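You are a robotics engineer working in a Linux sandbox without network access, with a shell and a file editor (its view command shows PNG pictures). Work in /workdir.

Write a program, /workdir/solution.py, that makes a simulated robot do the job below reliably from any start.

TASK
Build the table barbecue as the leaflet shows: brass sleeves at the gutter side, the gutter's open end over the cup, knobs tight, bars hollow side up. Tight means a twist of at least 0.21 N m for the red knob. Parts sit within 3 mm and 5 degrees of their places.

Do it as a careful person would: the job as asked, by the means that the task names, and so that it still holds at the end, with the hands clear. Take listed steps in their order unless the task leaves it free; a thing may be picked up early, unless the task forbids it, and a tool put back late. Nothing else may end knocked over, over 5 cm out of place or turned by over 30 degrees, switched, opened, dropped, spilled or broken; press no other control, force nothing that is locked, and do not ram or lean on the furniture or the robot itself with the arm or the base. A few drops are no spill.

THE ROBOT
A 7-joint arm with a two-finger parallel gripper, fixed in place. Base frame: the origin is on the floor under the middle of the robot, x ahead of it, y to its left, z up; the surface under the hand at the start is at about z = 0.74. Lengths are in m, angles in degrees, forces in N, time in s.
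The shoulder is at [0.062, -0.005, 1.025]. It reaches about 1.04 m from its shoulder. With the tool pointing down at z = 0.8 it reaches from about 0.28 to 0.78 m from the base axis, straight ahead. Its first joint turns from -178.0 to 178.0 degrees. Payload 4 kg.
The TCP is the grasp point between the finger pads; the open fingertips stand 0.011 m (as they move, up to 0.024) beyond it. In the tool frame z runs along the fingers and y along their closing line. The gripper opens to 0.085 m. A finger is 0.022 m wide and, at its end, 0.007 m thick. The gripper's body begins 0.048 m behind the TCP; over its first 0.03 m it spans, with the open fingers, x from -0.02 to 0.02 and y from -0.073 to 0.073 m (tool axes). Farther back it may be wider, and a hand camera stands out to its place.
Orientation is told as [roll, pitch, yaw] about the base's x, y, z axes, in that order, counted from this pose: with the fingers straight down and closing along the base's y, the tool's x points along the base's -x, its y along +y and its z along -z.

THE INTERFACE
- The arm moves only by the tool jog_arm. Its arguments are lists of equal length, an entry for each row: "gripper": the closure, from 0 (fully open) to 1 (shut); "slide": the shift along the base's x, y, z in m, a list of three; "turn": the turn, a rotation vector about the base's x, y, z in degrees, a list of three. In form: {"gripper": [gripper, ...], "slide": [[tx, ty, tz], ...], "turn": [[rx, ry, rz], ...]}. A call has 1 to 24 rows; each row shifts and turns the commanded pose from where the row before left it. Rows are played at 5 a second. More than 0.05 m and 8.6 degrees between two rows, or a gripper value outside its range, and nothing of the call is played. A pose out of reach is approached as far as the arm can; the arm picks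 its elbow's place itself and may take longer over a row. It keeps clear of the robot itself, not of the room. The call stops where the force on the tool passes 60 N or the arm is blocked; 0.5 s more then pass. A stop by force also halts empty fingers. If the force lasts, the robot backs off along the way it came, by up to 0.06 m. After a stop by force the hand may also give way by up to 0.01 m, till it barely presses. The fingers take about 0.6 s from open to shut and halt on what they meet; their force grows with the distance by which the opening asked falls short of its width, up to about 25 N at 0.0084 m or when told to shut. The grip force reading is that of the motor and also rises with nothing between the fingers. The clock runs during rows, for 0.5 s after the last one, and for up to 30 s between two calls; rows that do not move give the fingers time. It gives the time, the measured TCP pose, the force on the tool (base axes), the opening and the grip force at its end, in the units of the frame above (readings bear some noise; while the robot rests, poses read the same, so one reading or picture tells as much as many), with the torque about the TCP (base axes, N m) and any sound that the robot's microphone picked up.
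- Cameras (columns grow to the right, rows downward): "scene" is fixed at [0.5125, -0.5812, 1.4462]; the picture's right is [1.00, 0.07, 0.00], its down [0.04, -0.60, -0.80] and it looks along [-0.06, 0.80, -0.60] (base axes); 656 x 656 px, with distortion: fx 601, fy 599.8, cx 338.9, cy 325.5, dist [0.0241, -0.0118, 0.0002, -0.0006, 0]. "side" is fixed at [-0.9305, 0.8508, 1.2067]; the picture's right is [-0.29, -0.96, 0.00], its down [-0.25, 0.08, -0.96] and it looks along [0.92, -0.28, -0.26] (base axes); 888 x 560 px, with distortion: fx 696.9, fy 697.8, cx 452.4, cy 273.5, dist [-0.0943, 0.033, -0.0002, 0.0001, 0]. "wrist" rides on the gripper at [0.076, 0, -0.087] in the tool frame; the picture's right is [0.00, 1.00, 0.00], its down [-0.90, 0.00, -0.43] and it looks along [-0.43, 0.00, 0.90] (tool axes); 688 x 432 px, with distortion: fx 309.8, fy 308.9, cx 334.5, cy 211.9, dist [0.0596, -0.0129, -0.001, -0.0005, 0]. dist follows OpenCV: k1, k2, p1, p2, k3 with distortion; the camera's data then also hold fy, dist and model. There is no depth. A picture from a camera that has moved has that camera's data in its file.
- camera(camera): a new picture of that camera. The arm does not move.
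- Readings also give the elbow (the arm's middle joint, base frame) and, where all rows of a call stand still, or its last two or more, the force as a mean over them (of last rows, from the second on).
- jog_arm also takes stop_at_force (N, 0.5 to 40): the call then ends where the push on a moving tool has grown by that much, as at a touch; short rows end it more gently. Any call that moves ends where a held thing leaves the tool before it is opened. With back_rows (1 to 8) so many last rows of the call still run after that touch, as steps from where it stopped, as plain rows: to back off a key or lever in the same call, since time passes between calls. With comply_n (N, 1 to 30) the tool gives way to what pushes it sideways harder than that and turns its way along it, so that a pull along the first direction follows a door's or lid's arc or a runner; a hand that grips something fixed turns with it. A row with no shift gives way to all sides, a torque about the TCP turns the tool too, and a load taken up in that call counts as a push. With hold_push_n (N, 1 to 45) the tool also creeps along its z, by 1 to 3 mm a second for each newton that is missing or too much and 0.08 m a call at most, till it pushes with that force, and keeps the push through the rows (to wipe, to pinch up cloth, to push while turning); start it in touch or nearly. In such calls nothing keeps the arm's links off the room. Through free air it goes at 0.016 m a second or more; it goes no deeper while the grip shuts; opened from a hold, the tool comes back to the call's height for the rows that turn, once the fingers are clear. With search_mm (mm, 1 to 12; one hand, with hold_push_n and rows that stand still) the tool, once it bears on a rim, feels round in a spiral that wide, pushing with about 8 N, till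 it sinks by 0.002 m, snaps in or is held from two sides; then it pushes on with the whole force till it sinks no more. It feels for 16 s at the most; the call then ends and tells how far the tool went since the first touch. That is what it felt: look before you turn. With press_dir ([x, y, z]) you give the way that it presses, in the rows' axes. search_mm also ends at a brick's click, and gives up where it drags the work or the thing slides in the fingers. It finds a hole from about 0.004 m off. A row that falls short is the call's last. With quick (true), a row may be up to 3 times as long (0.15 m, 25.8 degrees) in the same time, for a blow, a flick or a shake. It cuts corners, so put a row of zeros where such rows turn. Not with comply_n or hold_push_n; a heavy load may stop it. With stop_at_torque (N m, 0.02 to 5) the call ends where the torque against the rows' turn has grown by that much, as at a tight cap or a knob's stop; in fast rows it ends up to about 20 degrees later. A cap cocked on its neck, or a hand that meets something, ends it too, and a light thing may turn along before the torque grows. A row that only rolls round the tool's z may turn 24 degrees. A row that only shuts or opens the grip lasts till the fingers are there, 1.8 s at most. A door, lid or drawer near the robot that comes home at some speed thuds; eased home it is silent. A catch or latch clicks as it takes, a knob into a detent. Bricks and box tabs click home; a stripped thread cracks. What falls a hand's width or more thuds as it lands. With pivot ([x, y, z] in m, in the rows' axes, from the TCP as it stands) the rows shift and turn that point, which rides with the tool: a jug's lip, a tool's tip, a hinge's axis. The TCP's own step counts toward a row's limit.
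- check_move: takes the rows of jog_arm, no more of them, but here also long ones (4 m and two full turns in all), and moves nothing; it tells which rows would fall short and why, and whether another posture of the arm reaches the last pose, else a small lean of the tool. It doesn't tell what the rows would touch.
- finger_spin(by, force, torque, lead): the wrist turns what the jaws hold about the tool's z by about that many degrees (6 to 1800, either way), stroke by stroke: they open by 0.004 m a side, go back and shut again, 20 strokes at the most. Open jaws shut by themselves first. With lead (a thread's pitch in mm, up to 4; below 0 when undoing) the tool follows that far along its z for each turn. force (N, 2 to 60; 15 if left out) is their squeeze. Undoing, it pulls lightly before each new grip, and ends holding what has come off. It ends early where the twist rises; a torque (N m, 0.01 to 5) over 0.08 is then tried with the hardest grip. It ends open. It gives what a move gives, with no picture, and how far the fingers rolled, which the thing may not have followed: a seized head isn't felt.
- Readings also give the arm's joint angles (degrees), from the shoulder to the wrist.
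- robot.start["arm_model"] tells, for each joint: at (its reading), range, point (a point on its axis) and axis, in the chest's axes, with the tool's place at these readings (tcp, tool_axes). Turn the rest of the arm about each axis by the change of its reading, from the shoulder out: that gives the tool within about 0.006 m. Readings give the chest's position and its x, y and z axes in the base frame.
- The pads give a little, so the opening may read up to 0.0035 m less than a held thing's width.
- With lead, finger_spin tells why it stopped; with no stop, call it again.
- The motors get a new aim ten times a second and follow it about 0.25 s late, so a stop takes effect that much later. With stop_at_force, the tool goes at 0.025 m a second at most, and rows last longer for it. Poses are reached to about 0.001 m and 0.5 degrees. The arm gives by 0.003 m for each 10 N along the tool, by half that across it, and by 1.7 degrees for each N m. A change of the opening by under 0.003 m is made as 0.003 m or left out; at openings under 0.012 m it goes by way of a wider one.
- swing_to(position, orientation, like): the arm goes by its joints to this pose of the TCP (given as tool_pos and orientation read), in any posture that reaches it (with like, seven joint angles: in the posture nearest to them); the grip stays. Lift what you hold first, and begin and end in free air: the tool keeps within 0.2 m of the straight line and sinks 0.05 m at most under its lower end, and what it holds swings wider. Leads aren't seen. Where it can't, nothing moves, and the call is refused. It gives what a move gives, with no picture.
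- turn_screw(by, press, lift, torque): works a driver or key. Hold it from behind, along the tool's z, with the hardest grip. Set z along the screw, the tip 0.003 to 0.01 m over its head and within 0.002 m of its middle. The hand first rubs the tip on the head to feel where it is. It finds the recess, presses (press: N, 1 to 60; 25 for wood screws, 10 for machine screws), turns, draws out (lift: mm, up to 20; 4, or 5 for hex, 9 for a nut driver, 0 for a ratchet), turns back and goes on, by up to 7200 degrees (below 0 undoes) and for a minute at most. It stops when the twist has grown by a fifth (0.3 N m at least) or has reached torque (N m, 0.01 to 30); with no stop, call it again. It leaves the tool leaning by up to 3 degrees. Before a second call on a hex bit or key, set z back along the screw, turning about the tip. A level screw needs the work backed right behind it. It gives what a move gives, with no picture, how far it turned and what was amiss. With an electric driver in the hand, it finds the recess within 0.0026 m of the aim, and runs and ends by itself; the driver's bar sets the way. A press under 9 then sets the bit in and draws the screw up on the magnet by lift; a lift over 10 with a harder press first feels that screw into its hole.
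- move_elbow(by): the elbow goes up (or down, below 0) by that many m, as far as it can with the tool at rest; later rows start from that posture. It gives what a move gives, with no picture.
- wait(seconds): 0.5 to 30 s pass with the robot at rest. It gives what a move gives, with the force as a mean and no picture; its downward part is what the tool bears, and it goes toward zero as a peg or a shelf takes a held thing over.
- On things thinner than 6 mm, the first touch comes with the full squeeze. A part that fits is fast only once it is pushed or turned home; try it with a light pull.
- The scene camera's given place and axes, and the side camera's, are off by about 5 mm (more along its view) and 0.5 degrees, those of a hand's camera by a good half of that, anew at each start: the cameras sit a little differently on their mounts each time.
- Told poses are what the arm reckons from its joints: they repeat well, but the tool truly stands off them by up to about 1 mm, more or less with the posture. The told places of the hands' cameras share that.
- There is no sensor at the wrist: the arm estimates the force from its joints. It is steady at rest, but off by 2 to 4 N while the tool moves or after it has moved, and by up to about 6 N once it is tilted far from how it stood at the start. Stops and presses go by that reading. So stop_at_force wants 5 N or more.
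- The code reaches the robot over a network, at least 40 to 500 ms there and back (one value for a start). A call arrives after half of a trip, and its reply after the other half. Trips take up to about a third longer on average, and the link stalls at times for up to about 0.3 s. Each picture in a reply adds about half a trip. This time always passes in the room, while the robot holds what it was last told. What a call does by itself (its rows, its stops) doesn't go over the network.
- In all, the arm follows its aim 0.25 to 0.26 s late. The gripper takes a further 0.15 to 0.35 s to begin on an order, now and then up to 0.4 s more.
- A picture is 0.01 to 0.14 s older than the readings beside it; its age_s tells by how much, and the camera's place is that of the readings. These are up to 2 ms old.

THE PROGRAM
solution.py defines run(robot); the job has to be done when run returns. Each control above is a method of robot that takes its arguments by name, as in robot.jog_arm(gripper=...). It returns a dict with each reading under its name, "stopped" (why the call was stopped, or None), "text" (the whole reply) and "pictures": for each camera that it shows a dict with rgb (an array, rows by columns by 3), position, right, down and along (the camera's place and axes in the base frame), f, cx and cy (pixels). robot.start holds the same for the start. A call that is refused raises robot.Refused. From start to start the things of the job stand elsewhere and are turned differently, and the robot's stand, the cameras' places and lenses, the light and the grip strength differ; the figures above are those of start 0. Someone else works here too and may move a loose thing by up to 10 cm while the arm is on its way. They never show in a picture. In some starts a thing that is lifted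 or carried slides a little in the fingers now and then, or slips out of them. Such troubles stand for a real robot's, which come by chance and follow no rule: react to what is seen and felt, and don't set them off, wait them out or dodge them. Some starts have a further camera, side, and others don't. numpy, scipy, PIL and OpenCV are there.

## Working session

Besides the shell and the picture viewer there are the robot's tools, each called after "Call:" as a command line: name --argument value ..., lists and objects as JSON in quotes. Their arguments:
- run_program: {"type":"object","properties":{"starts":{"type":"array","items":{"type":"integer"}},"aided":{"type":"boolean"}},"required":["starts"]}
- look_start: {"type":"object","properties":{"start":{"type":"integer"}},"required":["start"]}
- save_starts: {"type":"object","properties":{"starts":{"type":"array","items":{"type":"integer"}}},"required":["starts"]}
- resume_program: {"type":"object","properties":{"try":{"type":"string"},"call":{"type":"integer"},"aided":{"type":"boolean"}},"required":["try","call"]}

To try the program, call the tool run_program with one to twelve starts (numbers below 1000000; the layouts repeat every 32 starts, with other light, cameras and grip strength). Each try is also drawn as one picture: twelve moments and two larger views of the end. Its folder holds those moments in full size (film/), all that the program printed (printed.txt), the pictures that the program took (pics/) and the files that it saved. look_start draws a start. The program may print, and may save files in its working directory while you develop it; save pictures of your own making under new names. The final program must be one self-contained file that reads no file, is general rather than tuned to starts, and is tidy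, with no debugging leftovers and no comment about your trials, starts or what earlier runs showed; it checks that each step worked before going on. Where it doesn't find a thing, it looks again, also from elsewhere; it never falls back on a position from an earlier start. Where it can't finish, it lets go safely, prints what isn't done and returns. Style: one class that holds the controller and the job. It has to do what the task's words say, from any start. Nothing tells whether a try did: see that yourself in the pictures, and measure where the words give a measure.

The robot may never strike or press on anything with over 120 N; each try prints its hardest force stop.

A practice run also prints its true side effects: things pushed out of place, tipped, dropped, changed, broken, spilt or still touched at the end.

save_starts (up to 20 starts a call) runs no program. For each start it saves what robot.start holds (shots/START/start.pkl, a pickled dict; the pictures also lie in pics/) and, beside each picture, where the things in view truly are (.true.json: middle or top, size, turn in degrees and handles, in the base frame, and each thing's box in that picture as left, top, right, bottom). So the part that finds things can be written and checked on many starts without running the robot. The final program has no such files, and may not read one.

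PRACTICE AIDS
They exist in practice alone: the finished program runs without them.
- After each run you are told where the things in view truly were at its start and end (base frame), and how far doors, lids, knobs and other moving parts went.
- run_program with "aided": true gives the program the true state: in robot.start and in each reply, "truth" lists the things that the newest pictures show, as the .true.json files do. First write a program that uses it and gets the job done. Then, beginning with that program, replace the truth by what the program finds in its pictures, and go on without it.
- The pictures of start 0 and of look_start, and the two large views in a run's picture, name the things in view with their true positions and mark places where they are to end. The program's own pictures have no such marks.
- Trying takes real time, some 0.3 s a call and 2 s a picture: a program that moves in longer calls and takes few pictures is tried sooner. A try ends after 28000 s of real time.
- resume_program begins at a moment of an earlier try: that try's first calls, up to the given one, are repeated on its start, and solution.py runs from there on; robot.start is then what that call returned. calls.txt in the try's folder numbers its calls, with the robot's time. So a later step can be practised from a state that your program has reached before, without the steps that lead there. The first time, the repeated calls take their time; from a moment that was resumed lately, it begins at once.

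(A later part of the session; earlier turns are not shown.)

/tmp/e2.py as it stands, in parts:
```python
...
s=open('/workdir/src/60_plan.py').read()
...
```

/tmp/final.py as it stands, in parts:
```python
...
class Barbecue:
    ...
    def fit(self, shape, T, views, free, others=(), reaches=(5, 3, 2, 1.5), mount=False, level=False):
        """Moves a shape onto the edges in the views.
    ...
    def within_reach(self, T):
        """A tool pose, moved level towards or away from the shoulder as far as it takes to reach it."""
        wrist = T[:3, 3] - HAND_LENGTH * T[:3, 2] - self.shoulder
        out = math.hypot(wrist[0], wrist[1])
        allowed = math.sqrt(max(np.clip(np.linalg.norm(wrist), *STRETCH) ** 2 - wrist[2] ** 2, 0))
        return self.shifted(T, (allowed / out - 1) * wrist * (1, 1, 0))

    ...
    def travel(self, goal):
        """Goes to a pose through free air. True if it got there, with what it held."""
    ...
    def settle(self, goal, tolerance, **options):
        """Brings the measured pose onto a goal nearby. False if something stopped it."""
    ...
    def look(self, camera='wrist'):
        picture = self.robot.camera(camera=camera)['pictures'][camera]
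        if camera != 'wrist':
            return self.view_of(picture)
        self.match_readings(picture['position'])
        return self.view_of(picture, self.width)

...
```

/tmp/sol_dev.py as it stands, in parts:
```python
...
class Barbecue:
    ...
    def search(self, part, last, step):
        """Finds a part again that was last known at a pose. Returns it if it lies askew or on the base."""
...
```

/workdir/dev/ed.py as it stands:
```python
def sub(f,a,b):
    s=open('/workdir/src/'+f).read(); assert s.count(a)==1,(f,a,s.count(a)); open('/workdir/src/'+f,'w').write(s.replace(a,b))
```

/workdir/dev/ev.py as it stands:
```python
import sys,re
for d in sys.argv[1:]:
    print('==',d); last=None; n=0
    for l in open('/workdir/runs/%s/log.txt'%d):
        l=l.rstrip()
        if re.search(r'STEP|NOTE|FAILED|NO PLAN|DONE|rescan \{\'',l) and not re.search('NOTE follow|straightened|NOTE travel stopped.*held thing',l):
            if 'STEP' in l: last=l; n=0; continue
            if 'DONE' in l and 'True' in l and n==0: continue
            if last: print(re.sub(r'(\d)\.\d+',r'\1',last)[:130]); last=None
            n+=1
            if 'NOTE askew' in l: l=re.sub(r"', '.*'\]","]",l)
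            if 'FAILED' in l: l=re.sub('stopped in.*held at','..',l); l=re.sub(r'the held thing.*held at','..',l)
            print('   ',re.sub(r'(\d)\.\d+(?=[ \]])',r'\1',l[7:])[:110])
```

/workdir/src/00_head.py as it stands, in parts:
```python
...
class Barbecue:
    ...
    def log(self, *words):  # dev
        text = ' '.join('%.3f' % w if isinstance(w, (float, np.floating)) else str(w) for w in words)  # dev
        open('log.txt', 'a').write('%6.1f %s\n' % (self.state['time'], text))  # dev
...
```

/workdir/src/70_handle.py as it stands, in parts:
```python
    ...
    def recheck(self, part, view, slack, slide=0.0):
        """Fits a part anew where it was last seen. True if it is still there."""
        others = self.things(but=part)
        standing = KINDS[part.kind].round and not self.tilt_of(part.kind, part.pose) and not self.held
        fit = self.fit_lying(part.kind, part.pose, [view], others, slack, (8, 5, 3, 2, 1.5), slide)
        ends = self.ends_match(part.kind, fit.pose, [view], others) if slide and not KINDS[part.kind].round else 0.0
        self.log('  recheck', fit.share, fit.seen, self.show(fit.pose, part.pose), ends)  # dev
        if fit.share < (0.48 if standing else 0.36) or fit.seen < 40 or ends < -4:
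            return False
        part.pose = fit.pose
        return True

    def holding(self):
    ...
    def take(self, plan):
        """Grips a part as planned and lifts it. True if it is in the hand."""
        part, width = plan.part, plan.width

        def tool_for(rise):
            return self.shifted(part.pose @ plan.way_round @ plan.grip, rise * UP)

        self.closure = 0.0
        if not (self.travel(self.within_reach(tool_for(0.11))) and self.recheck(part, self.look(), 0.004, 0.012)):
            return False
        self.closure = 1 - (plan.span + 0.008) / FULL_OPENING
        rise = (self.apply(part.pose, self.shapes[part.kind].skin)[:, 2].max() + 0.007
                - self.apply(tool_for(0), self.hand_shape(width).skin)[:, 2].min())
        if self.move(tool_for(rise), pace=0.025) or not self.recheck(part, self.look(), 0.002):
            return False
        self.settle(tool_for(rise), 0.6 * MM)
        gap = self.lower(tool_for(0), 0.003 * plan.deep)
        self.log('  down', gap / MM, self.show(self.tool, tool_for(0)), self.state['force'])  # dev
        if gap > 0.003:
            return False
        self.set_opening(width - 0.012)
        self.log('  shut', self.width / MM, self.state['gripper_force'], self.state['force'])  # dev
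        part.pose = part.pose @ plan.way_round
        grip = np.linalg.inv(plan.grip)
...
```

```bash
cd /workdir; python - <<'E'
import glob,re
import numpy as np
rows=[]
for f in sorted(glob.glob('runs/0[234]*_start*/log.txt')):
    if int(f[5:8])<27: continue
    L=open(f).read().split('\n'); kind=None
    for i,l in enumerate(L[:-2]):
        m=re.search(r'STEP (.*?) \[',l)
        if m: kind=m.group(1)
        if m and 'recheck' in L[i+1] and 'recheck' in L[i+2]:
            g=lambda s:[float(x) for x in re.findall(r'-?\d+\.?\d*',s.split('recheck')[1])]
            a,b=g(L[i+1]),g(L[i+2])
            rows.append((kind,a[0],b[0],np.hypot(b[2],b[3]),f[5:17],l[:7]))
for k in sorted({r[0] for r in rows}):
    R=[r for r in rows if r[0]==k]; d=np.array([r[1]-r[2] for r in R]); s=np.array([r[3] for r in R])
    print(k,len(R),'drop',np.percentile(d,[50,90,99,100]).round(2),'shift',np.percentile(s,[50,90,99,100]).round(1))
for r in rows:
    if r[1]-r[2]>0.22 or r[3]>1.8: print(r[0],r[1],r[2],round(r[3],1),r[4],r[5])
E
```

```text
bar 94 drop [0.02 0.07 0.11 0.15] shift [0.4 0.7 1.3 3.8]
black sleeve 45 drop [0.01 0.12 0.55 0.85] shift [0.3 0.6 0.8 0.9]
brass sleeve 57 drop [0.06 0.14 0.46 0.82] shift [0.3 0.5 0.8 1.1]
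brick 68 drop [-0.04  0.1   0.69  0.7 ] shift [0.6 1.3 2.9 3.4]
cup 36 drop [0.02 0.09 0.79 0.8 ] shift [0.3 0.6 0.9 1. ]
gutter 41 drop [0.05 0.13 0.51 0.75] shift [0.4 0.9 1.1 1.1]
knob 53 drop [0.03 0.16 0.2  0.23] shift [0.4 0.7 1.6 2.2]
rail 86 drop [0.02 0.1  0.17 0.17] shift [0.4 0.8 1.5 1.6]
roll bar tilt 0 pitch 0 0.000 2 drop [0.04 0.05 0.05 0.05] shift [0.4 0.5 0.5 0.5]
roll bar tilt 90 pitch 0 0.000 5 drop [0.19 0.21 0.21 0.21] shift [0.5 0.6 0.6 0.6]
roll gutter tilt 0 pitch 0 0.000 5 drop [-0.07  0.02  0.05  0.06] shift [0.3 0.5 0.6 0.6]
roll rail tilt 0 pitch 0 0.000 2 drop [0.17 0.19 0.19 0.19] shift [0.3 0.4 0.4 0.4]
roll rail tilt 90 pitch 0 0.000 1 drop [0.03 0.03 0.03 0.03] shift [0.6 0.6 0.6 0.6]
cup 0.824 0.058 1.0 031_start100  152.6 
knob 0.627 0.788 2.2 031_start101 1241.4 
black sleeve 0.879 0.032 0.9 031_start102  377.8 
knob 0.832 0.604 0.3 031_start106  828.6 
cup 0.805 0.001 0.1 031_start108  152.7 
brick 0.635 0.006 0.6 031_start97/   39.1 
brick 0.564 0.097 2.6 031_start99/  118.4 
brick 0.691 0.009 0.7 032_start13/   39.6 
gutter 0.795 0.043 1.0 032_start19/  179.6 
brick 0.701 0.004 0.2 032_start22/   89.3 
bar 0.932 0.885 3.8 032_start27/  900.8 
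brass sleeve 0.84 0.024 1.1 039_start13/  238.6 
brick 0.657 0.019 0.3 039_start5/l   33.0 
brick 0.835 0.588 3.4 041_start13/  135.1 
```

```bash
cd /workdir; awk '$1>=900 && $1<1000' runs/032_start27/log.txt | cut -c1-150 | grep -v "askew\|  base " | head -24; sed -n 60,168p src/20_camera.py
```

```text
 900.8 NOTE ask 4 [-210.5 -30.3 100.7 | 0.03 -1.91 90.78]
 900.8     fallen bar ['0.26 0.00', '0.27 0.00', '0.30 0.00', '0.29 0.00']
 900.8     fallen bar ['0.42 0.00', '0.62 0.00', '0.46 0.00', '0.31 0.00']
 900.8     bar 0.598 0.620 1946 [-178.2 -113.6 -0.0 | -0.00 0.00 85.69]
 900.8     fallen bar ['0.23 0.00', '0.24 0.00', '0.24 0.00', '0.24 0.00']
 900.8     bar 0.286 0.242 1650 [-164.7 -110.9 0.0 | 0.00 0.00 74.13]
 900.8     fallen bar ['0.18 0.00', '0.18 0.00', '0.18 0.00', '0.18 0.00']
 900.8     bar 0.243 0.177 2195 [-200.0 -163.4 -0.0 | -0.00 0.00 70.93]
 900.8     fallen bar ['0.28 0.00', '0.28 0.00', '0.28 0.00', '0.26 0.00']
 900.8     bar 0.225 0.279 2004 [-197.9 -106.9 0.0 | 0.00 -0.00 97.06]
 900.8     fallen bar ['0.03 0.00', '0.03 0.00', '0.03 0.00', '0.03 0.00']
 900.8     bar 0.163 0.031 2311 [-123.6 -128.6 0.0 | -0.00 0.00 128.05]
 900.8     fallen bar ['0.11 0.00', '0.12 0.00', '0.11 0.00', '0.10 0.00']
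 900.8     bar 0.162 0.120 2459 [-213.7 -156.8 0.0 | 0.00 -0.00 63.69]
 900.8 rescan {}
 900.8 STEP bar [-250.0 -100.0 0.0 | 0.00 0.00 90.00] pitch 20 roll 0 cost 1.972 from [-207.7 -29.8 3.6 | 0.27 -1.70 79.71]
 931.0   recheck 0.932 966 [-0.3 0.1 -0.0 | 0.00 0.00 -0.16] 12.009
 933.9   recheck 0.885 671 [-3.8 -0.4 -0.0 | 0.00 0.00 -0.03] 0.000
 938.4   down -1.154 [-0.4 -0.4 1.0 | -0.05 0.11 -0.09] [-1.2, -0.5, 6.2]
 939.8   shut 24.400 42.000 [-1.2, -1.7, 8.6]
 942.2   lifted None 24.400 [-2.3, -0.5, 0.3] [-0.11, -0.08, 0.0]
 944.9   held 0.749 572 [-0.5 -0.1 -3.6 | -0.04 1.90 -0.12] px 3.688 6.786
 950.0   held 0.751 570 [-1.9 0.0 0.0 | 0.02 -0.38 0.04] px 4.578 6.217
 954.9   over [-0.7 0.0 6.1 | 0.14 0.43 -0.37] [0.1, 1.4, 0.1]
        return out

    def visible_edges(self, view, shape, T, others=()):
        """The edge samples of a shape at pose T that a view shows, with their pixels and normals."""
        eye = self.eye(view)[:3, 3]
        local, tangents, lines = self.contour(shape, self.apply(np.linalg.inv(T), eye))
        points = self.apply(T, local)
        uv = self.project(view, points)
        keep = self.in_frame(view, uv)
        keep[keep] = ~self.covered(view, points[keep], others)
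        along = self.project(view, points + MM * tangents @ T[:3, :3].T) - uv
        size = np.linalg.norm(along, axis=1)
        keep &= size > 0.3 * MM * view.focal[0] / np.linalg.norm(points - eye, axis=1)
        along = along[keep] / size[keep, None]
        return Obj(view=view, local=local[keep], tangents=tangents[keep], lines=lines[keep], uv=uv[keep],
                   normal=np.c_[-along[:, 1], along[:, 0]])

    def match_edges(self, edges, reach):
        """Looks across each expected edge for the picture's edge: its offset (px) and its weight."""
        view, normal = edges.view, edges.normal
        if not len(normal):
            edges.offset = edges.weight = np.zeros(0)
            return edges
        steps = np.arange(-reach - 0.5, reach + 0.51, 0.5)
        uv = edges.uv[:, None] + normal[:, None] * steps[:, None]
        dx, dy = (self.sample(g, uv, cv2.INTER_CUBIC) for g in (view.dx, view.dy))
        nx, ny = normal[:, 0, None, None], normal[:, 1, None, None]
        across = np.linalg.norm(dx * nx + dy * ny, axis=2)
        along = np.linalg.norm(dy * nx - dx * ny, axis=2)
        contrast = across / (self.sample(view.rgb, uv).mean(2) + 40)
        mid = np.s_[:, 1:-1]
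        peak = (across[mid] >= across[:, :-2]) & (across[mid] > across[:, 2:]) & (across[mid] > 1.6 * along[mid])
        weight = peak * np.clip((contrast[mid] - 0.02) / 0.06, 0, 1)
        best = (weight * contrast[mid] ** 0.5 * np.exp(-(steps[1:-1] / reach) ** 2)).argmax(1)
        rows = np.arange(len(best))
        a, b, c = (across[rows, best + k] for k in range(3))
        edges.offset = steps[best + 1] + 0.25 * np.clip((c - a) / np.maximum(2 * b - a - c, 1e-6), -1, 1)
        edges.weight = weight[rows, best]
        return edges

    def edge_slopes(self, edges, points):
        """How many pixels across its edge a sample moves for each metre along the base axes."""
        eye = self.eye(edges.view)
        q = (points - eye[:3, 3]) @ eye[:3, :3]
        n = edges.normal * edges.view.focal / q[:, 2:]
        return np.c_[n, -(n * q[:, :2]).sum(1) / q[:, 2]] @ eye[:3, :3].T

    def nudge(self, twist):
        return self.pose(twist[:3], turn=Rot.from_rotvec(twist[3:]).as_matrix())

    def fit(self, shape, T, views, free, others=(), reaches=(5, 3, 2, 1.5), mount=False, level=False):
        """Moves a shape onto the edges in the views.

        free gives how far it may shift (m) and turn (rad) along its own axes, or with level along the robot's.
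        With mount, the error of the wrist camera's mount is fitted too. Returns the pose and the share of edges found.
        """
        spread = np.r_[np.maximum(free, 1e-7), np.array(MOUNT_SPREAD) if mount else np.full(6, 1e-7)]
        moved = np.zeros(12)
        for reach in reaches:
            found = [self.match_edges(self.visible_edges(v, shape, T, others), reach) for v in views]
            for scale in (0.6, 0.4, 0.3):
                H, g, axes = np.diag(spread ** -2.0), -moved / spread ** 2, np.eye(3) if level else T[:3, :3]
                for e in found:
                    points, eye = self.apply(T, e.local), self.eye(e.view)
                    miss = e.offset + ((e.uv - self.project(e.view, points)) * e.normal).sum(1)
                    slope = self.edge_slopes(e, points)
                    J = np.c_[slope @ axes, np.cross(points - T[:3, 3], slope) @ axes,
                              -slope @ eye[:3, :3], -np.cross(points - eye[:3, 3], slope) @ eye[:3, :3]]
                    w = e.weight / (1 + (miss / (scale * reach)) ** 2) ** 2
                    H += J.T @ (J * w[:, None])
                    g += J.T @ (w * miss)
                step = np.linalg.solve(H, g)
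                moved += step
                T = T @ self.nudge((step[:6].reshape(2, 3) @ axes.T @ T[:3, :3]).ravel())
                if mount:
                    self.mount_error = self.mount_error @ self.nudge(step[6:])
        found = [self.match_edges(self.visible_edges(v, shape, T, others), 1.5) for v in views]
        hits = np.concatenate([e.weight * (np.abs(e.offset) < 1.0) for e in found])
        return Obj(pose=T, seen=len(hits), share=hits.mean() if len(hits) else 0.0, hits=hits,
                   local=np.vstack([e.local for e in found]))

    def ends_match(self, kind, T, views, others=()):
        """How well the edges that run across a long part at pose T suit the views; 0 where none shows."""
        shape = self.shapes[kind]
        across = np.abs(shape.tangents[:, 0]) < 0.5
        ends = Obj(solids=shape.solids, rods=[], points=shape.points[across], tangents=shape.tangents[across],
                   lines=shape.lines[across])
        found = [self.match_edges(self.visible_edges(view, ends, T, others), 2) for view in views]
        return sum((e.weight * np.exp(-e.offset ** 2) - 0.3).sum() for e in found)

    def fit_part(self, kind, T, views, free, others=(), reaches=(8, 5, 3, 2, 1.5), slide=0.0):
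        """Fits a part. A long one is also tried up to slide (m) along itself; a round one keeps its yaw."""
        shape = self.shapes[kind]
        if kind == 'knob':
            fit = max((self.fit(shape, T @ self.pose(yaw=yaw * DEG), views, [*free[:5], 0.2], others, reaches)
                       for yaw in (0, 10, 20)), key=lambda fit: fit.share)
            fit.ridge = self.yaw_of(fit.pose)
            fit.pose = fit.pose @ self.pose(yaw=-self.yaw_of(np.linalg.inv(T) @ fit.pose))
            return fit
        if KINDS[kind].round:
            return self.fit(shape, T, views, [*free[:5], 0], others, reaches)
        if slide:
            T = self.fit(shape, T, views, [0, *free[1:]], others, reaches).pose
            shifts = np.arange(-slide, slide + 0.1 * MM, MM)
            scores = [self.ends_match(kind, T @ self.pose([x, 0, 0]), views, others) - 2 * abs(x) / slide
                      for x in shifts]
            T, reaches = T @ self.pose([shifts[np.argmax(scores)], 0, 0]), reaches[-3:]
        return self.fit(shape, T, views, free, others, reaches)
```

```bash
cd /workdir/dev; python - <<'E'
from ed import sub
sub('70_handle.py','''        """Fits a part anew where it was last seen. True if it is still there."""''','''        """Fits a part anew where it was last seen. Returns the share of its edges that show, or 0 if it is gone."""''')
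sub('70_handle.py','''or ends < -4:
            return False
        part.pose = fit.pose
        return True
''','''or ends < -4:
            return 0.0
        part.pose = fit.pose
        return fit.share
''')
sub('70_handle.py','''        if not (self.travel(self.within_reach(tool_for(0.11))) and self.recheck(part, self.look(), 0.004, 0.012)):
            return False
''','''        share = self.travel(self.within_reach(tool_for(0.11))) and self.recheck(part, self.look(), 0.004, 0.012)
        if not share:
            return False
''')
sub('70_handle.py','''or not self.recheck(part, self.look(), 0.002):
            return False
        self.settle(tool_for(rise)''','''or self.recheck(part, self.look(), 0.002) <= max(share - 0.22, 0):
            return False
        self.settle(tool_for(rise)''')
E
cd ..; python dev/final.py -l; rm -rf src_v42; cp -r src src_v42; python dev/mk.py dev/x9.py
```

```text
unused attrs {None}
1888 lines 0 long
```

Call:
run_program --starts '[109,110,111,112,113,114,115,116,117,118,119,120]' --aided true

```text
start 109: the program ran to its end; ended at 1607 s after 919 calls; force stops 0; side effects: none; picture: runs/042_start109/film.png
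truly, at the start (base frame, m): firebrick middle [0.612, 0.131, 0.751], turned 44.0 degrees; firebrick middle [0.667, 0.057, 0.751], turned 50.0 degrees; fat cup middle [0.878, 0.391, 0.757], turned 39.0 degrees; fat gutter middle [0.405, 0.329, 0.75], turned -48.0 degrees; notched rail middle [0.776, 0.076, 0.748], turned 44.0 degrees; short brass sleeve middle [0.274, 0.363, 0.751], turned 138.0 degrees; short brass sleeve middle [0.379, 0.259, 0.751], turned 91.0 degrees; notched rail middle [0.842, 0.0, 0.748], turned 35.0 degrees; long black sleeve middle [0.534, 0.142, 0.756], turned -82.0 degrees; long black sleeve middle [0.483, 0.093, 0.756], turned -165.0 degrees; grill bar middle [0.299, 0.462, 0.751], turned -44.0 degrees; grill bar middle [0.305, 0.536, 0.751], turned -49.0 degrees; grill bar middle [0.238, 0.548, 0.751], turned -47.0 degrees; grill bar middle [0.193, 0.568, 0.751], turned -46.0 degrees; grill bar middle [0.159, 0.648, 0.751], turned -39.0 degrees; grill bar middle [0.112, 0.753, 0.751], turned -49.0 degrees
truly, at the end (base frame, m): firebrick middle [0.595, 0.453, 0.775], turned -45.0 degrees; firebrick middle [0.537, 0.395, 0.775], turned -45.0 degrees; fat cup middle [0.574, 0.247, 0.766], turned 69.0 degrees; fat gutter middle [0.483, 0.342, 0.8], turned -45.0 degrees; notched rail middle [0.621, 0.48, 0.83], turned -45.0 degrees; short brass sleeve middle [0.413, 0.463, 0.801], turned -161.0 degrees; short brass sleeve middle [0.605, 0.272, 0.801], turned 142.0 degrees; notched rail middle [0.508, 0.367, 0.82], turned -45.0 degrees; long black sleeve middle [0.526, 0.576, 0.806], turned -99.0 degrees; long black sleeve middle [0.717, 0.385, 0.806], turned 165.0 degrees; grill bar middle [0.299, 0.462, 0.751], turned -44.0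 degrees; grill bar middle [0.305, 0.536, 0.751], turned -49.0 degrees; grill bar middle [0.238, 0.548, 0.751], turned -47.0 degrees; grill bar middle [0.193, 0.568, 0.751], turned -46.0 degrees; grill bar middle [0.159, 0.648, 0.751], turned -39.0 degrees; grill bar middle [0.112, 0.753, 0.751], turned -49.0 degrees
Not done: step 14, the knob is not in its place.
Not done: step 15, the bar is not in its place.
Not done: step 16, the bar is not in its place.
Not done: step 17, the bar is not in its place.
Not done: step 18, the bar is not in its place.
Not done: step 19, the bar is not in its place.
Not done: step 20, the bar is not in its place.

start 110: the program ran to its end; ended at 2171 s after 1266 calls; force stops 0; side effects: none; picture: runs/042_start110/film.png
truly, at the start (base frame, m): firebrick middle [0.542, 0.061, 0.751], turned 41.0 degrees; firebrick middle [0.612, 0.004, 0.751], turned 43.0 degrees; fat cup middle [0.789, 0.155, 0.757], turned 76.0 degrees; fat gutter middle [0.326, 0.238, 0.75], turned -41.0 degrees; notched rail middle [0.678, -0.027, 0.748], turned 47.0 degrees; short brass sleeve middle [0.227, 0.267, 0.751], turned -52.0 degrees; short brass sleeve middle [0.255, 0.189, 0.751], turned -34.0 degrees; notched rail middle [0.754, -0.095, 0.748], turned 50.0 degrees; long black sleeve middle [0.428, 0.126, 0.756], turned 48.0 degrees; long black sleeve middle [0.429, 0.049, 0.756], turned 104.0 degrees; grill bar middle [0.221, 0.386, 0.751], turned -45.0 degrees; grill bar middle [0.202, 0.433, 0.751], turned -47.0 degrees; grill bar middle [0.187, 0.5, 0.751], turned -46.0 degrees; grill bar middle [0.123, 0.5, 0.751], turned -46.0 degrees; grill bar middle [0.087, 0.532, 0.751], turned -44.0 degrees; grill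 bar middle [0.044, 0.597, 0.751], turned -60.0 degrees
truly, at the end (base frame, m): firebrick middle [0.466, 0.325, 0.775], turned -45.0 degrees; firebrick middle [0.525, 0.382, 0.775], turned -45.0 degrees; fat cup middle [0.504, 0.176, 0.766], turned 121.0 degrees; fat gutter middle [0.413, 0.273, 0.8], turned -45.0 degrees; notched rail middle [0.552, 0.411, 0.83], turned -45.0 degrees; short brass sleeve middle [0.343, 0.393, 0.801], turned -142.0 degrees; short brass sleeve middle [0.533, 0.201, 0.801], turned 55.0 degrees; notched rail middle [0.438, 0.297, 0.82], turned -45.0 degrees; long black sleeve middle [0.456, 0.506, 0.806], turned 138.0 degrees; long black sleeve middle [0.646, 0.315, 0.806], turned 54.0 degrees; grill bar middle [0.538, 0.312, 0.831], turned -45.0 degrees; grill bar middle [0.566, 0.284, 0.831], turned -45.0 degrees; grill bar middle [0.509, 0.34, 0.83], turned -45.0 degrees; grill bar middle [0.48, 0.368, 0.83], turned -45.0 degrees; grill bar middle [0.453, 0.397, 0.831], turned -45.0 degrees; grill bar middle [0.424, 0.425, 0.83], turned -45.0 degrees

start 111: the program ran to its end; ended at 1944 s after 1135 calls; force stops 0; side effects: none; picture: runs/042_start111/film.png
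truly, at the start (base frame, m): firebrick middle [0.551, 0.204, 0.751], turned 41.0 degrees; firebrick middle [0.627, 0.135, 0.751], turned 55.0 degrees; fat cup middle [0.718, 0.341, 0.757], turned 77.0 degrees; fat gutter middle [0.372, 0.34, 0.75], turned -48.0 degrees; notched rail middle [0.848, 0.099, 0.748], turned -149.0 degrees; short brass sleeve middle [0.246, 0.476, 0.751], turned 154.0 degrees; short brass sleeve middle [0.253, 0.353, 0.751], turned -50.0 degrees; notched rail middle [0.746, 0.11, 0.748], turned 46.0 degrees; long black sleeve middle [0.374, 0.183, 0.756], turned -23.0 degrees; long black sleeve middle [0.421, 0.2, 0.756], turned -16.0 degrees; grill bar middle [0.226, 0.529, 0.751], turned -41.0 degrees; grill bar middle [0.207, 0.585, 0.751], turned -45.0 degrees; grill bar middle [0.14, 0.592, 0.751], turned -44.0 degrees; grill bar middle [0.122, 0.639, 0.751], turned -46.0 degrees; grill bar middle [0.125, 0.713, 0.751], turned -47.0 degrees; grill bar middle [0.081, 0.769, 0.751], turned 141.0 degrees
truly, at the end (base frame, m): firebrick middle [0.524, 0.524, 0.775], turned 135.0 degrees; firebrick middle [0.467, 0.467, 0.775], turned 135.0 degrees; fat cup middle [0.503, 0.317, 0.766], turned 107.0 degrees; fat gutter middle [0.413, 0.414, 0.8], turned -45.0 degrees; notched rail middle [0.438, 0.439, 0.82], turned -45.0 degrees; short brass sleeve middle [0.342, 0.534, 0.801], turned 128.0 degrees; short brass sleeve middle [0.533, 0.342, 0.801], turned -140.0 degrees; notched rail middle [0.551, 0.552, 0.83], turned 135.0 degrees; long black sleeve middle [0.647, 0.455, 0.806], turned -83.0 degrees; long black sleeve middle [0.456, 0.647, 0.806], turned -51.0 degrees; grill bar middle [0.566, 0.424, 0.83], turned -45.0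 degrees; grill bar middle [0.537, 0.453, 0.83], turned -45.0 degrees; grill bar middle [0.509, 0.481, 0.83], turned -45.0 degrees; grill bar middle [0.48, 0.509, 0.83], turned -45.0 degrees; grill bar middle [0.453, 0.538, 0.831], turned -45.0 degrees; grill bar middle [0.425, 0.566, 0.831], turned 135.0 degrees

start 112: the program ran to its end; ended at 2225 s after 1215 calls; force stops 0; side effects: none; picture: runs/042_start112/film.png
truly, at the start (base frame, m): firebrick middle [0.598, 0.241, 0.751], turned 45.0 degrees; firebrick middle [0.645, 0.17, 0.751], turned 44.0 degrees; fat cup middle [0.762, 0.328, 0.757], turned 72.0 degrees; fat gutter middle [0.406, 0.394, 0.75], turned -43.0 degrees; notched rail middle [0.753, 0.16, 0.748], turned 54.0 degrees; short brass sleeve middle [0.295, 0.502, 0.751], turned -90.0 degrees; short brass sleeve middle [0.245, 0.474, 0.751], turned -66.0 degrees; notched rail middle [0.842, 0.138, 0.748], turned -135.0 degrees; long black sleeve middle [0.395, 0.337, 0.756], turned -49.0 degrees; long black sleeve middle [0.472, 0.241, 0.756], turned -60.0 degrees; grill bar middle [0.276, 0.587, 0.751], turned -43.0 degrees; grill bar middle [0.232, 0.611, 0.751], turned -44.0 degrees; grill bar middle [0.193, 0.639, 0.751], turned -44.0 degrees; grill bar middle [0.148, 0.663, 0.751], turned -46.0 degrees; grill bar middle [0.107, 0.692, 0.751], turned -43.0 degrees; grill bar middle [0.07, 0.757, 0.751], turned -40.0 degrees
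truly, at the end (base frame, m): firebrick middle [0.557, 0.556, 0.775], turned 135.0 degrees; firebrick middle [0.5, 0.502, 0.775], turned 135.0 degrees; fat cup middle [0.538, 0.35, 0.766], turned 87.0 degrees; fat gutter middle [0.448, 0.446, 0.8], turned -45.0 degrees; notched rail middle [0.586, 0.585, 0.83], turned 135.0 degrees; short brass sleeve middle [0.378, 0.569, 0.801], turned -91.0 degrees; short brass sleeve middle [0.568, 0.377, 0.801], turned -112.0 degrees; notched rail middle [0.472, 0.472, 0.82], turned -45.0 degrees; long black sleeve middle [0.49, 0.681, 0.806], turned -24.0 degrees; long black sleeve middle [0.681, 0.489, 0.806], turned -90.0 degrees; grill bar middle [0.6, 0.459, 0.831], turned -45.0 degrees; grill bar middle [0.572, 0.488, 0.831], turned -45.0 degrees; grill bar middle [0.543, 0.514, 0.83], turned -45.0 degrees; grill bar middle [0.515, 0.543, 0.83], turned -45.0 degrees; grill bar middle [0.488, 0.573, 0.831], turned -45.0 degrees; grill bar middle [0.459, 0.601, 0.831], turned -45.0 degrees

start 113: the program ran to its end; ended at 2267 s after 1181 calls; force stops 0; side effects: none; picture: runs/042_start113/film.png
truly, at the start (base frame, m): firebrick middle [0.654, 0.11, 0.751], turned 51.0 degrees; firebrick middle [0.701, 0.028, 0.751], turned 48.0 degrees; fat cup middle [0.818, 0.149, 0.757], turned 147.0 degrees; fat gutter middle [0.436, 0.28, 0.75], turned -40.0 degrees; notched rail middle [0.788, 0.016, 0.748], turned 43.0 degrees; short brass sleeve middle [0.297, 0.324, 0.751], turned -35.0 degrees; short brass sleeve middle [0.376, 0.234, 0.751], turned -12.0 degrees; notched rail middle [0.864, -0.06, 0.748], turned 72.0 degrees; long black sleeve middle [0.586, 0.154, 0.756], turned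 -66.0 degrees; long black sleeve middle [0.539, 0.108, 0.756], turned -60.0 degrees; grill bar middle [0.323, 0.414, 0.751], turned -43.0 degrees; grill bar middle [0.293, 0.462, 0.751], turned -43.0 degrees; grill bar middle [0.264, 0.497, 0.751], turned -44.0 degrees; grill bar middle [0.228, 0.532, 0.751], turned -46.0 degrees; grill bar middle [0.175, 0.565, 0.751], turned -45.0 degrees; grill bar middle [0.125, 0.655, 0.751], turned -57.0 degrees
truly, at the end (base frame, m): firebrick middle [0.63, 0.417, 0.775], turned -45.0 degrees; firebrick middle [0.573, 0.359, 0.775], turned -45.0 degrees; fat cup middle [0.609, 0.21, 0.766], turned 178.0 degrees; fat gutter middle [0.519, 0.308, 0.8], turned -45.0 degrees; notched rail middle [0.657, 0.446, 0.83], turned -45.0 degrees; short brass sleeve middle [0.448, 0.428, 0.801], turned -97.0 degrees; short brass sleeve middle [0.64, 0.236, 0.801], turned 36.0 degrees; notched rail middle [0.543, 0.332, 0.82], turned -45.0 degrees; long black sleeve middle [0.562, 0.54, 0.806], turned -51.0 degrees; long black sleeve middle [0.752, 0.349, 0.806], turned 7.0 degrees; grill bar middle [0.671, 0.318, 0.83], turned -45.0 degrees; grill bar middle [0.615, 0.375, 0.831], turned -45.0 degrees; grill bar middle [0.586, 0.403, 0.83], turned -45.0 degrees; grill bar middle [0.643, 0.347, 0.831], turned -45.0 degrees; grill bar middle [0.558, 0.431, 0.83], turned -45.0 degrees; grill bar middle [0.531, 0.461, 0.831], turned -45.0 degrees

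start 114: the program ran to its end; ended at 1942 s after 1138 calls; force stops 0; side effects: none; picture: runs/042_start114/film.png
truly, at the start (base frame, m): firebrick middle [0.585, 0.17, 0.751], turned 42.0 degrees; firebrick middle [0.631, 0.084, 0.751], turned 48.0 degrees; fat cup middle [0.817, 0.259, 0.757], turned 33.0 degrees; fat gutter middle [0.4, 0.323, 0.75], turned -50.0 degrees; notched rail middle [0.771, 0.091, 0.748], turned -128.0 degrees; short brass sleeve middle [0.224, 0.393, 0.751], turned -146.0 degrees; short brass sleeve middle [0.372, 0.275, 0.751], turned -131.0 degrees; notched rail middle [0.82, 0.009, 0.748], turned -149.0 degrees; long black sleeve middle [0.389, 0.228, 0.756], turned -42.0 degrees; long black sleeve middle [0.478, 0.091, 0.756], turned -110.0 degrees; grill bar middle [0.252, 0.5, 0.751], turned 135.0 degrees; grill bar middle [0.216, 0.527, 0.751], turned -45.0 degrees; grill bar middle [0.197, 0.57, 0.751], turned -43.0 degrees; grill bar middle [0.178, 0.628, 0.751], turned -46.0 degrees; grill bar middle [0.116, 0.645, 0.751], turned -38.0 degrees; grill bar middle [0.061, 0.726, 0.751], turned 114.0 degrees
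truly, at the end (base frame, m): firebrick middle [0.558, 0.489, 0.775], turned -45.0 degrees; firebrick middle [0.501, 0.431, 0.775], turned -45.0 degrees; fat cup middle [0.538, 0.281, 0.766], turned 77.0 degrees; fat gutter middle [0.447, 0.378, 0.8], turned -45.0 degrees; notched rail middle [0.587, 0.516, 0.83], turned 135.0 degrees; short brass sleeve middle [0.378, 0.498, 0.801], turned -99.0 degrees; short brass sleeve middle [0.569, 0.307, 0.801], turned -84.0 degrees; notched rail middle [0.474, 0.404, 0.82], turned 135.0 degrees; long black sleeve middle [0.491, 0.611, 0.806], turned -87.0 degrees; long black sleeve middle [0.682, 0.42, 0.806], turned -36.0 degrees; grill bar middle [0.6, 0.388, 0.83], turned 135.0 degrees; grill bar middle [0.544, 0.445, 0.83], turned -45.0 degrees; grill bar middle [0.516, 0.474, 0.83], turned -45.0 degrees; grill bar middle [0.573, 0.417, 0.83], turned -45.0 degrees; grill bar middle [0.488, 0.502, 0.83], turned -45.0 degrees; grill bar middle [0.46, 0.531, 0.83], turned 135.0 degrees

start 115: the program ran to its end; ended at 1860 s after 1107 calls; force stops 0; side effects: none; picture: runs/042_start115/film.png
truly, at the start (base frame, m): firebrick middle [0.491, 0.223, 0.751], turned 41.0 degrees; firebrick middle [0.562, 0.169, 0.751], turned 47.0 degrees; fat cup middle [0.681, 0.264, 0.757], turned -41.0 degrees; fat gutter middle [0.34, 0.387, 0.75], turned -47.0 degrees; notched rail middle [0.679, 0.172, 0.748], turned 45.0 degrees; short brass sleeve middle [0.147, 0.43, 0.751], turned -46.0 degrees; short brass sleeve middle [0.266, 0.387, 0.751], turned 14.0 degrees; notched rail middle [0.709, 0.055, 0.748], turned -154.0 degrees; long black sleeve middle [0.298, 0.296, 0.756], turned -63.0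 degrees; long black sleeve middle [0.374, 0.272, 0.756], turned -52.0 degrees; grill bar middle [0.183, 0.555, 0.751], turned -44.0 degrees; grill bar middle [0.198, 0.63, 0.751], turned -45.0 degrees; grill bar middle [0.123, 0.643, 0.751], turned -46.0 degrees; grill bar middle [0.086, 0.665, 0.751], turned -46.0 degrees; grill bar middle [0.051, 0.7, 0.751], turned -47.0 degrees; grill bar middle [-0.02, 0.783, 0.751], turned -25.0 degrees
truly, at the end (base frame, m): firebrick middle [0.431, 0.502, 0.775], turned 135.0 degrees; firebrick middle [0.487, 0.559, 0.775], turned 135.0 degrees; fat cup middle [0.467, 0.352, 0.766], turned -9.0 degrees; fat gutter middle [0.377, 0.449, 0.8], turned -45.0 degrees; notched rail middle [0.516, 0.586, 0.83], turned 135.0 degrees; short brass sleeve middle [0.498, 0.378, 0.801], turned -135.0 degrees; short brass sleeve middle [0.307, 0.569, 0.801], turned -31.0 degrees; notched rail middle [0.402, 0.473, 0.82], turned -45.0 degrees; long black sleeve middle [0.42, 0.682, 0.806], turned -108.0 degrees; long black sleeve middle [0.611, 0.49, 0.806], turned 8.0 degrees; grill bar middle [0.53, 0.459, 0.831], turned -45.0 degrees; grill bar middle [0.502, 0.488, 0.831], turned -45.0 degrees; grill bar middle [0.445, 0.544, 0.83], turned -45.0 degrees; grill bar middle [0.417, 0.572, 0.83], turned -45.0 degrees; grill bar middle [0.474, 0.516, 0.83], turned -45.0 degrees; grill bar middle [0.389, 0.601, 0.83], turned -45.0 degrees

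start 116: the program ran to its end; ended at 1974 s after 1166 calls; force stops 0; side effects: none; picture: runs/042_start116/film.png
truly, at the start (base frame, m): firebrick middle [0.578, 0.16, 0.751], turned 48.0 degrees; firebrick middle [0.642, 0.105, 0.751], turned 49.0 degrees; fat cup middle [0.741, 0.275, 0.757], turned 153.0 degrees; fat gutter middle [0.352, 0.366, 0.75], turned -45.0 degrees; notched rail middle [0.737, 0.112, 0.748], turned 46.0 degrees; short brass sleeve middle [0.219, 0.396, 0.751], turned 174.0 degrees; short brass sleeve middle [0.284, 0.374, 0.751], turned -61.0 degrees; notched rail middle [0.829, 0.028, 0.748], turned 58.0 degrees; long black sleeve middle [0.492, 0.229, 0.756], turned 150.0 degrees; long black sleeve middle [0.386, 0.228, 0.756], turned 141.0 degrees; grill bar middle [0.25, 0.491, 0.751], turned -44.0 degrees; grill bar middle [0.222, 0.534, 0.751], turned -45.0 degrees; grill bar middle [0.202, 0.592, 0.751], turned -47.0 degrees; grill bar middle [0.229, 0.68, 0.751], turned -45.0 degrees; grill bar middle [0.122, 0.639, 0.751], turned -44.0 degrees; grill bar middle [0.053, 0.683, 0.751], turned 128.0 degrees
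truly, at the end (base frame, m): firebrick middle [0.56, 0.488, 0.775], turned -45.0 degrees; firebrick middle [0.503, 0.43, 0.775], turned -45.0 degrees; fat cup middle [0.538, 0.282, 0.766], turned -163.0 degrees; fat gutter middle [0.448, 0.377, 0.8], turned -45.0 degrees; notched rail middle [0.586, 0.515, 0.83], turned -45.0 degrees; short brass sleeve middle [0.569, 0.307, 0.801], turned 85.0 degrees; short brass sleeve middle [0.377, 0.498, 0.801], turned -16.0 degrees; notched rail middle [0.474, 0.403, 0.82], turned -45.0 degrees; long black sleeve middle [0.49, 0.611, 0.806], turned -152.0 degrees; long black sleeve middle [0.682, 0.421, 0.806], turned -159.0 degrees; grill bar middle [0.601, 0.389, 0.831], turned -45.0 degrees; grill bar middle [0.573, 0.418, 0.831], turned -45.0 degrees; grill bar middle [0.516, 0.474, 0.831], turned -45.0 degrees; grill bar middle [0.545, 0.446, 0.831], turned -45.0 degrees; grill bar middle [0.488, 0.502, 0.831], turned -45.0 degrees; grill bar middle [0.459, 0.53, 0.831], turned 135.0 degrees

start 117: the program ran to its end; ended at 1874 s after 1112 calls; force stops 0; side effects: none; picture: runs/042_start117/film.png
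truly, at the start (base frame, m): firebrick middle [0.54, 0.119, 0.751], turned 43.0 degrees; firebrick middle [0.596, 0.068, 0.751], turned 45.0 degrees; fat cup middle [0.737, 0.196, 0.757], turned 19.0 degrees; fat gutter middle [0.372, 0.259, 0.75], turned -46.0 degrees; notched rail middle [0.666, 0.043, 0.748], turned 48.0 degrees; short brass sleeve middle [0.219, 0.352, 0.751], turned -40.0 degrees; short brass sleeve middle [0.276, 0.288, 0.751], turned -27.0 degrees; notched rail middle [0.864, 0.132, 0.748], turned -146.0 degrees; long black sleeve middle [0.35, 0.206, 0.756], turned -121.0 degrees; long black sleeve middle [0.441, 0.117, 0.756], turned -24.0 degrees; grill bar middle [0.21, 0.444, 0.751], turned -45.0 degrees; grill bar middle [0.193, 0.497, 0.751], turned -46.0 degrees; grill bar middle [0.132, 0.498, 0.751], turned 136.0 degrees; grill bar middle [0.116, 0.555, 0.751], turned -42.0 degrees; grill bar middle [0.076, 0.597, 0.751], turned -47.0 degrees; grill bar middle [0.046, 0.703, 0.751], turned -24.0 degrees
truly, at the end (base frame, m): firebrick middle [0.523, 0.453, 0.775], turned -45.0 degrees; firebrick middle [0.467, 0.394, 0.775], turned -45.0 degrees; fat cup middle [0.504, 0.246, 0.766], turned 64.0 degrees; fat gutter middle [0.414, 0.342, 0.8], turned -45.0 degrees; notched rail middle [0.551, 0.481, 0.83], turned -45.0 degrees; short brass sleeve middle [0.342, 0.464, 0.801], turned 20.0 degrees; short brass sleeve middle [0.534, 0.272, 0.801], turned -129.0 degrees; notched rail middle [0.438, 0.368, 0.82], turned 135.0 degrees; long black sleeve middle [0.455, 0.576, 0.806], turned -166.0 degrees; long black sleeve middle [0.647, 0.385, 0.806], turned -45.0 degrees; grill bar middle [0.566, 0.355, 0.831], turned -45.0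 degrees; grill bar middle [0.537, 0.383, 0.831], turned -45.0 degrees; grill bar middle [0.509, 0.41, 0.83], turned 135.0 degrees; grill bar middle [0.48, 0.439, 0.83], turned -45.0 degrees; grill bar middle [0.452, 0.467, 0.83], turned -45.0 degrees; grill bar middle [0.423, 0.495, 0.83], turned -45.0 degrees

start 118: the program ran to its end; ended at 2574 s after 1399 calls; force stops 0; side effects: none; picture: runs/042_start118/film.png
truly, at the start (base frame, m): firebrick middle [0.612, 0.131, 0.751], turned 44.0 degrees; firebrick middle [0.684, 0.074, 0.751], turned 48.0 degrees; fat cup middle [0.892, 0.232, 0.757], turned 78.0 degrees; fat gutter middle [0.373, 0.318, 0.75], turned -42.0 degrees; notched rail middle [0.757, 0.053, 0.748], turned 44.0 degrees; short brass sleeve middle [0.25, 0.34, 0.751], turned -60.0 degrees; short brass sleeve middle [0.316, 0.263, 0.751], turned -40.0 degrees; notched rail middle [0.865, 0.052, 0.748], turned 36.0 degrees; long black sleeve middle [0.492, 0.193, 0.756], turned -29.0 degrees; long black sleeve middle [0.465, 0.162, 0.756], turned -125.0 degrees; grill bar middle [0.299, 0.462, 0.751], turned -44.0 degrees; grill bar middle [0.254, 0.493, 0.751], turned -44.0 degrees; grill bar middle [0.228, 0.532, 0.751], turned -44.0 degrees; grill bar middle [0.191, 0.571, 0.751], turned -43.0 degrees; grill bar middle [0.165, 0.609, 0.751], turned -44.0 degrees; grill bar middle [0.126, 0.642, 0.751], turned -44.0 degrees
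truly, at the end (base frame, m): firebrick middle [0.594, 0.452, 0.775], turned -44.0 degrees; firebrick middle [0.536, 0.395, 0.775], turned -45.0 degrees; fat cup middle [0.574, 0.246, 0.766], turned 123.0 degrees; fat gutter middle [0.489, 0.336, 0.802], turned -45.0 degrees; notched rail middle [0.622, 0.481, 0.83], turned -45.0 degrees; short brass sleeve middle [0.413, 0.463, 0.801], turned -8.0 degrees; short brass sleeve middle [0.604, 0.271, 0.801], turned 21.0 degrees; notched rail middle [0.508, 0.368, 0.82], turned -45.0 degrees; long black sleeve middle [0.525, 0.576, 0.806], turned 22.0 degrees; long black sleeve middle [0.717, 0.386, 0.806], turned -65.0 degrees; grill bar middle [0.636, 0.354, 0.83], turned -45.0 degrees; grill bar middle [0.608, 0.382, 0.83], turned -45.0 degrees; grill bar middle [0.579, 0.411, 0.83], turned -45.0 degrees; grill bar middle [0.551, 0.439, 0.831], turned -45.0 degrees; grill bar middle [0.523, 0.467, 0.83], turned -45.0 degrees; grill bar middle [0.495, 0.495, 0.831], turned -45.0 degrees
Not done: step 4, the gutter is not in its place.

start 119: the program ran to its end; ended at 2017 s after 1161 calls; force stops 0; side effects: none; picture: runs/042_start119/film.png
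truly, at the start (base frame, m): firebrick middle [0.541, 0.06, 0.751], turned 44.0 degrees; firebrick middle [0.787, -0.115, 0.751], turned 48.0 degrees; fat cup middle [0.63, 0.05, 0.757], turned -123.0 degrees; fat gutter middle [0.354, 0.221, 0.75], turned -37.0 degrees; notched rail middle [0.69, 0.005, 0.748], turned 49.0 degrees; short brass sleeve middle [0.187, 0.282, 0.751], turned -53.0 degrees; short brass sleeve middle [0.26, 0.215, 0.751], turned -50.0 degrees; notched rail middle [0.742, -0.053, 0.748], turned 44.0 degrees; long black sleeve middle [0.334, 0.109, 0.756], turned -27.0 degrees; long black sleeve middle [0.436, 0.056, 0.756], turned -118.0 degrees; grill bar middle [0.265, 0.421, 0.751], turned -47.0 degrees; grill bar middle [0.199, 0.438, 0.751], turned -44.0 degrees; grill bar middle [0.15, 0.464, 0.751], turned -45.0 degrees; grill bar middle [0.128, 0.508, 0.751], turned -42.0 degrees; grill bar middle [0.087, 0.532, 0.751], turned -44.0 degrees; grill bar middle [0.024, 0.571, 0.751], turned -55.0 degrees
truly, at the end (base frame, m): firebrick middle [0.524, 0.381, 0.775], turned -45.0 degrees; firebrick middle [0.467, 0.324, 0.775], turned -45.0 degrees; fat cup middle [0.504, 0.175, 0.766], turned -65.0 degrees; fat gutter middle [0.414, 0.271, 0.8], turned -45.0 degrees; notched rail middle [0.552, 0.41, 0.83], turned -45.0 degrees; short brass sleeve middle [0.343, 0.393, 0.801], turned 37.0 degrees; short brass sleeve middle [0.534, 0.2, 0.801], turned -173.0 degrees; notched rail middle [0.439, 0.297, 0.82], turned -45.0 degrees; long black sleeve middle [0.457, 0.505, 0.806], turned 111.0 degrees; long black sleeve middle [0.647, 0.314, 0.806], turned -172.0 degrees; grill bar middle [0.566, 0.283, 0.83], turned -45.0 degrees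; grill bar middle [0.538, 0.31, 0.83], turned -45.0 degrees; grill bar middle [0.509, 0.339, 0.83], turned -45.0 degrees; grill bar middle [0.481, 0.367, 0.83], turned -45.0 degrees; grill bar middle [0.453, 0.395, 0.83], turned -45.0 degrees; grill bar middle [0.425, 0.424, 0.83], turned -45.0 degrees

start 120: the program ran to its end; ended at 2209 s after 1144 calls; force stops 0; side effects: none; picture: runs/042_start120/film.png
truly, at the start (base frame, m): firebrick middle [0.652, 0.104, 0.751], turned 44.0 degrees; firebrick middle [0.704, 0.041, 0.751], turned 49.0 degrees; fat cup middle [0.8, 0.182, 0.757], turned 138.0 degrees; fat gutter middle [0.43, 0.29, 0.75], turned -38.0 degrees; notched rail middle [0.804, 0.009, 0.748], turned 51.0 degrees; short brass sleeve middle [0.265, 0.316, 0.751], turned -55.0 degrees; short brass sleeve middle [0.381, 0.213, 0.751], turned 116.0 degrees; notched rail middle [0.889, -0.019, 0.748], turned -136.0 degrees; long black sleeve middle [0.541, 0.115, 0.756], turned -118.0 degrees; long black sleeve middle [0.507, 0.079, 0.756], turned -121.0 degrees; grill bar middle [0.373, 0.461, 0.751], turned -46.0 degrees; grill bar middle [0.293, 0.452, 0.751], turned -41.0 degrees; grill bar middle [0.264, 0.497, 0.751], turned -44.0 degrees; grill bar middle [0.234, 0.54, 0.751], turned -40.0 degrees; grill bar middle [0.246, 0.632, 0.751], turned -43.0 degrees; grill bar middle [0.107, 0.639, 0.751], turned -48.0 degrees
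truly, at the end (base frame, m): firebrick middle [0.63, 0.418, 0.775], turned -45.0 degrees; firebrick middle [0.573, 0.361, 0.775], turned -45.0 degrees; fat cup middle [0.609, 0.211, 0.766], turned 169.0 degrees; fat gutter middle [0.519, 0.308, 0.8], turned -45.0 degrees; notched rail middle [0.657, 0.446, 0.83], turned -45.0 degrees; short brass sleeve middle [0.448, 0.428, 0.801], turned 20.0 degrees; short brass sleeve middle [0.639, 0.238, 0.801], turned 163.0 degrees; notched rail middle [0.544, 0.333, 0.82], turned 135.0 degrees; long black sleeve middle [0.56, 0.541, 0.806], turned -43.0 degrees; long black sleeve middle [0.752, 0.351, 0.806], turned -151.0 degrees; grill bar middle [0.672, 0.319, 0.83], turned -45.0 degrees; grill bar middle [0.643, 0.347, 0.83], turned -45.0 degrees; grill bar middle [0.616, 0.376, 0.831], turned -45.0 degrees; grill bar middle [0.587, 0.404, 0.831], turned -45.0 degrees; grill bar middle [0.558, 0.431, 0.83], turned -45.0 degrees; grill bar middle [0.531, 0.461, 0.831], turned -45.0 degrees
```

```bash
cd /workdir; python dev/ev.py 042_start109 042_start118; for s in 110 111 112 113 114 115 116 117 119 120; do echo $s $(grep -c FAILED runs/042_start$s/log.txt) $(grep -c "left the tool" runs/042_start$s/log.txt); done
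```

```text
== 042_start109
 406 STEP rail [0 -80 72 | 0 0 0] pitch (25, 0, 0, 0) roll 0 cost 0 from [495 -103 -0 | -0 -0 80]
    FAILED 5 .. [413 -102 20 | 0 -0 23]
    NOTE truth [[447, -102, 8, 0]]
 822 STEP knob [135 80 98 | 0 0 135] pitch (25, 0, 0, 0) roll 0 cost 1 from [258 18 -0 | 0 0 0]
    FAILED 15 .. [208 78 116 | 0 0 99]
    NOTE truth []
    rescan {'knob': 1}
    rescan {'knob': 1}
    rescan {'knob': 1}
1223 STEP knob [-135 -80 88 | 0 0 -172] pitch (10, 0, 0, 0) roll 0 cost 0 from [50 -255 -0 | 0 0 0]
    NO PLAN knob
    NO PLAN knob
    NO PLAN knob
    NO PLAN knob
    DONE 13 False [  6.  40. -22.  70.  22.  42. -15.]
== 042_start118
 277 STEP brass sleeve [135 -80 50 | 0 0 75] pitch (10, 0, 0, 0) roll 0 cost 0 from [-63 -290 0 | -0 -0 -0]
    FAILED 10 None held at [-62 -290 21 | 0 -0 164]
    NOTE truth []
 348 STEP black sleeve [-135 80 50 | 0 0 90] pitch (15, 0, 0, 0) roll 0 cost 0 from [111 -215 -0 | -0 -0 -0]
    FAILED 8 .. [41 -207 19 | 0 -0 116]
    NOTE truth [[92, -213, 16, 0]]
 381 STEP black sleeve [-135 80 50 | 0 0 90] pitch (15, 0, 0, 0) roll 0 cost 0 from [91 -213 -0 | 0 0 118]
    FAILED 9 .. [-182 80 124 | -0 -0 85]
    NOTE truth [[-210, 78, 16, 0]]
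 606 STEP knob [-135 80 98 | 0 0 155] pitch (20, 0, 0, 0) roll 0 cost 0 from [-117 -270 0 | 0 0 -0]
    FAILED 15 .. [-215 67 103 | 0 -0 133]
    NOTE truth []
1341 STEP knob [-135 -80 88 | 0 0 -172] pitch (10, 0, 0, 0) roll 0 cost 0 from [82 -310 0 | 0 0 0]
    NO PLAN knob
1719 STEP knob [-125 -150 0 | 0 0 67] pitch 55 roll 0 cost 0 from [-85 -198 13 | 174 90 0]
    FAILED 35 None held at None
    NOTE truth []
1791 STEP knob [135 -80 88 | 0 0 161] pitch (10, 0, 0, 0) roll 0 cost 0 from [-125 -150 0 | 0 0 7]
    FAILED 36 None held at None
    NOTE truth []
2157 STEP bar [60 0 79 | 0 -3 90] pitch (15, 0, 0, 0) roll 0 cost 0 from [-269 -172 0 | -0 0 90]
    FAILED 11 .. [-248 -49 28 | 0 -2 90]
    NOTE truth [[-255, -76, 11, 0]]
2374 STEP bar [-100 0 79 | 0 -3 90] pitch (20, 0, 0, 0) roll 0 cost 0 from [-465 -156 0 | -0 0 91]
    NOTE found askew [8 -117 50 | 0 2 0]
    NO PLAN gutter
    NO PLAN gutter
    NO PLAN gutter
    NO PLAN gutter
    DONE 3 False [ 54.  34. -43.  84.  36.  46. -26.]
110 5 4
111 0 0
112 3 4
113 0 0
114 0 0
115 1 0
116 0 0
117 1 2
119 2 0
120 2 0
```

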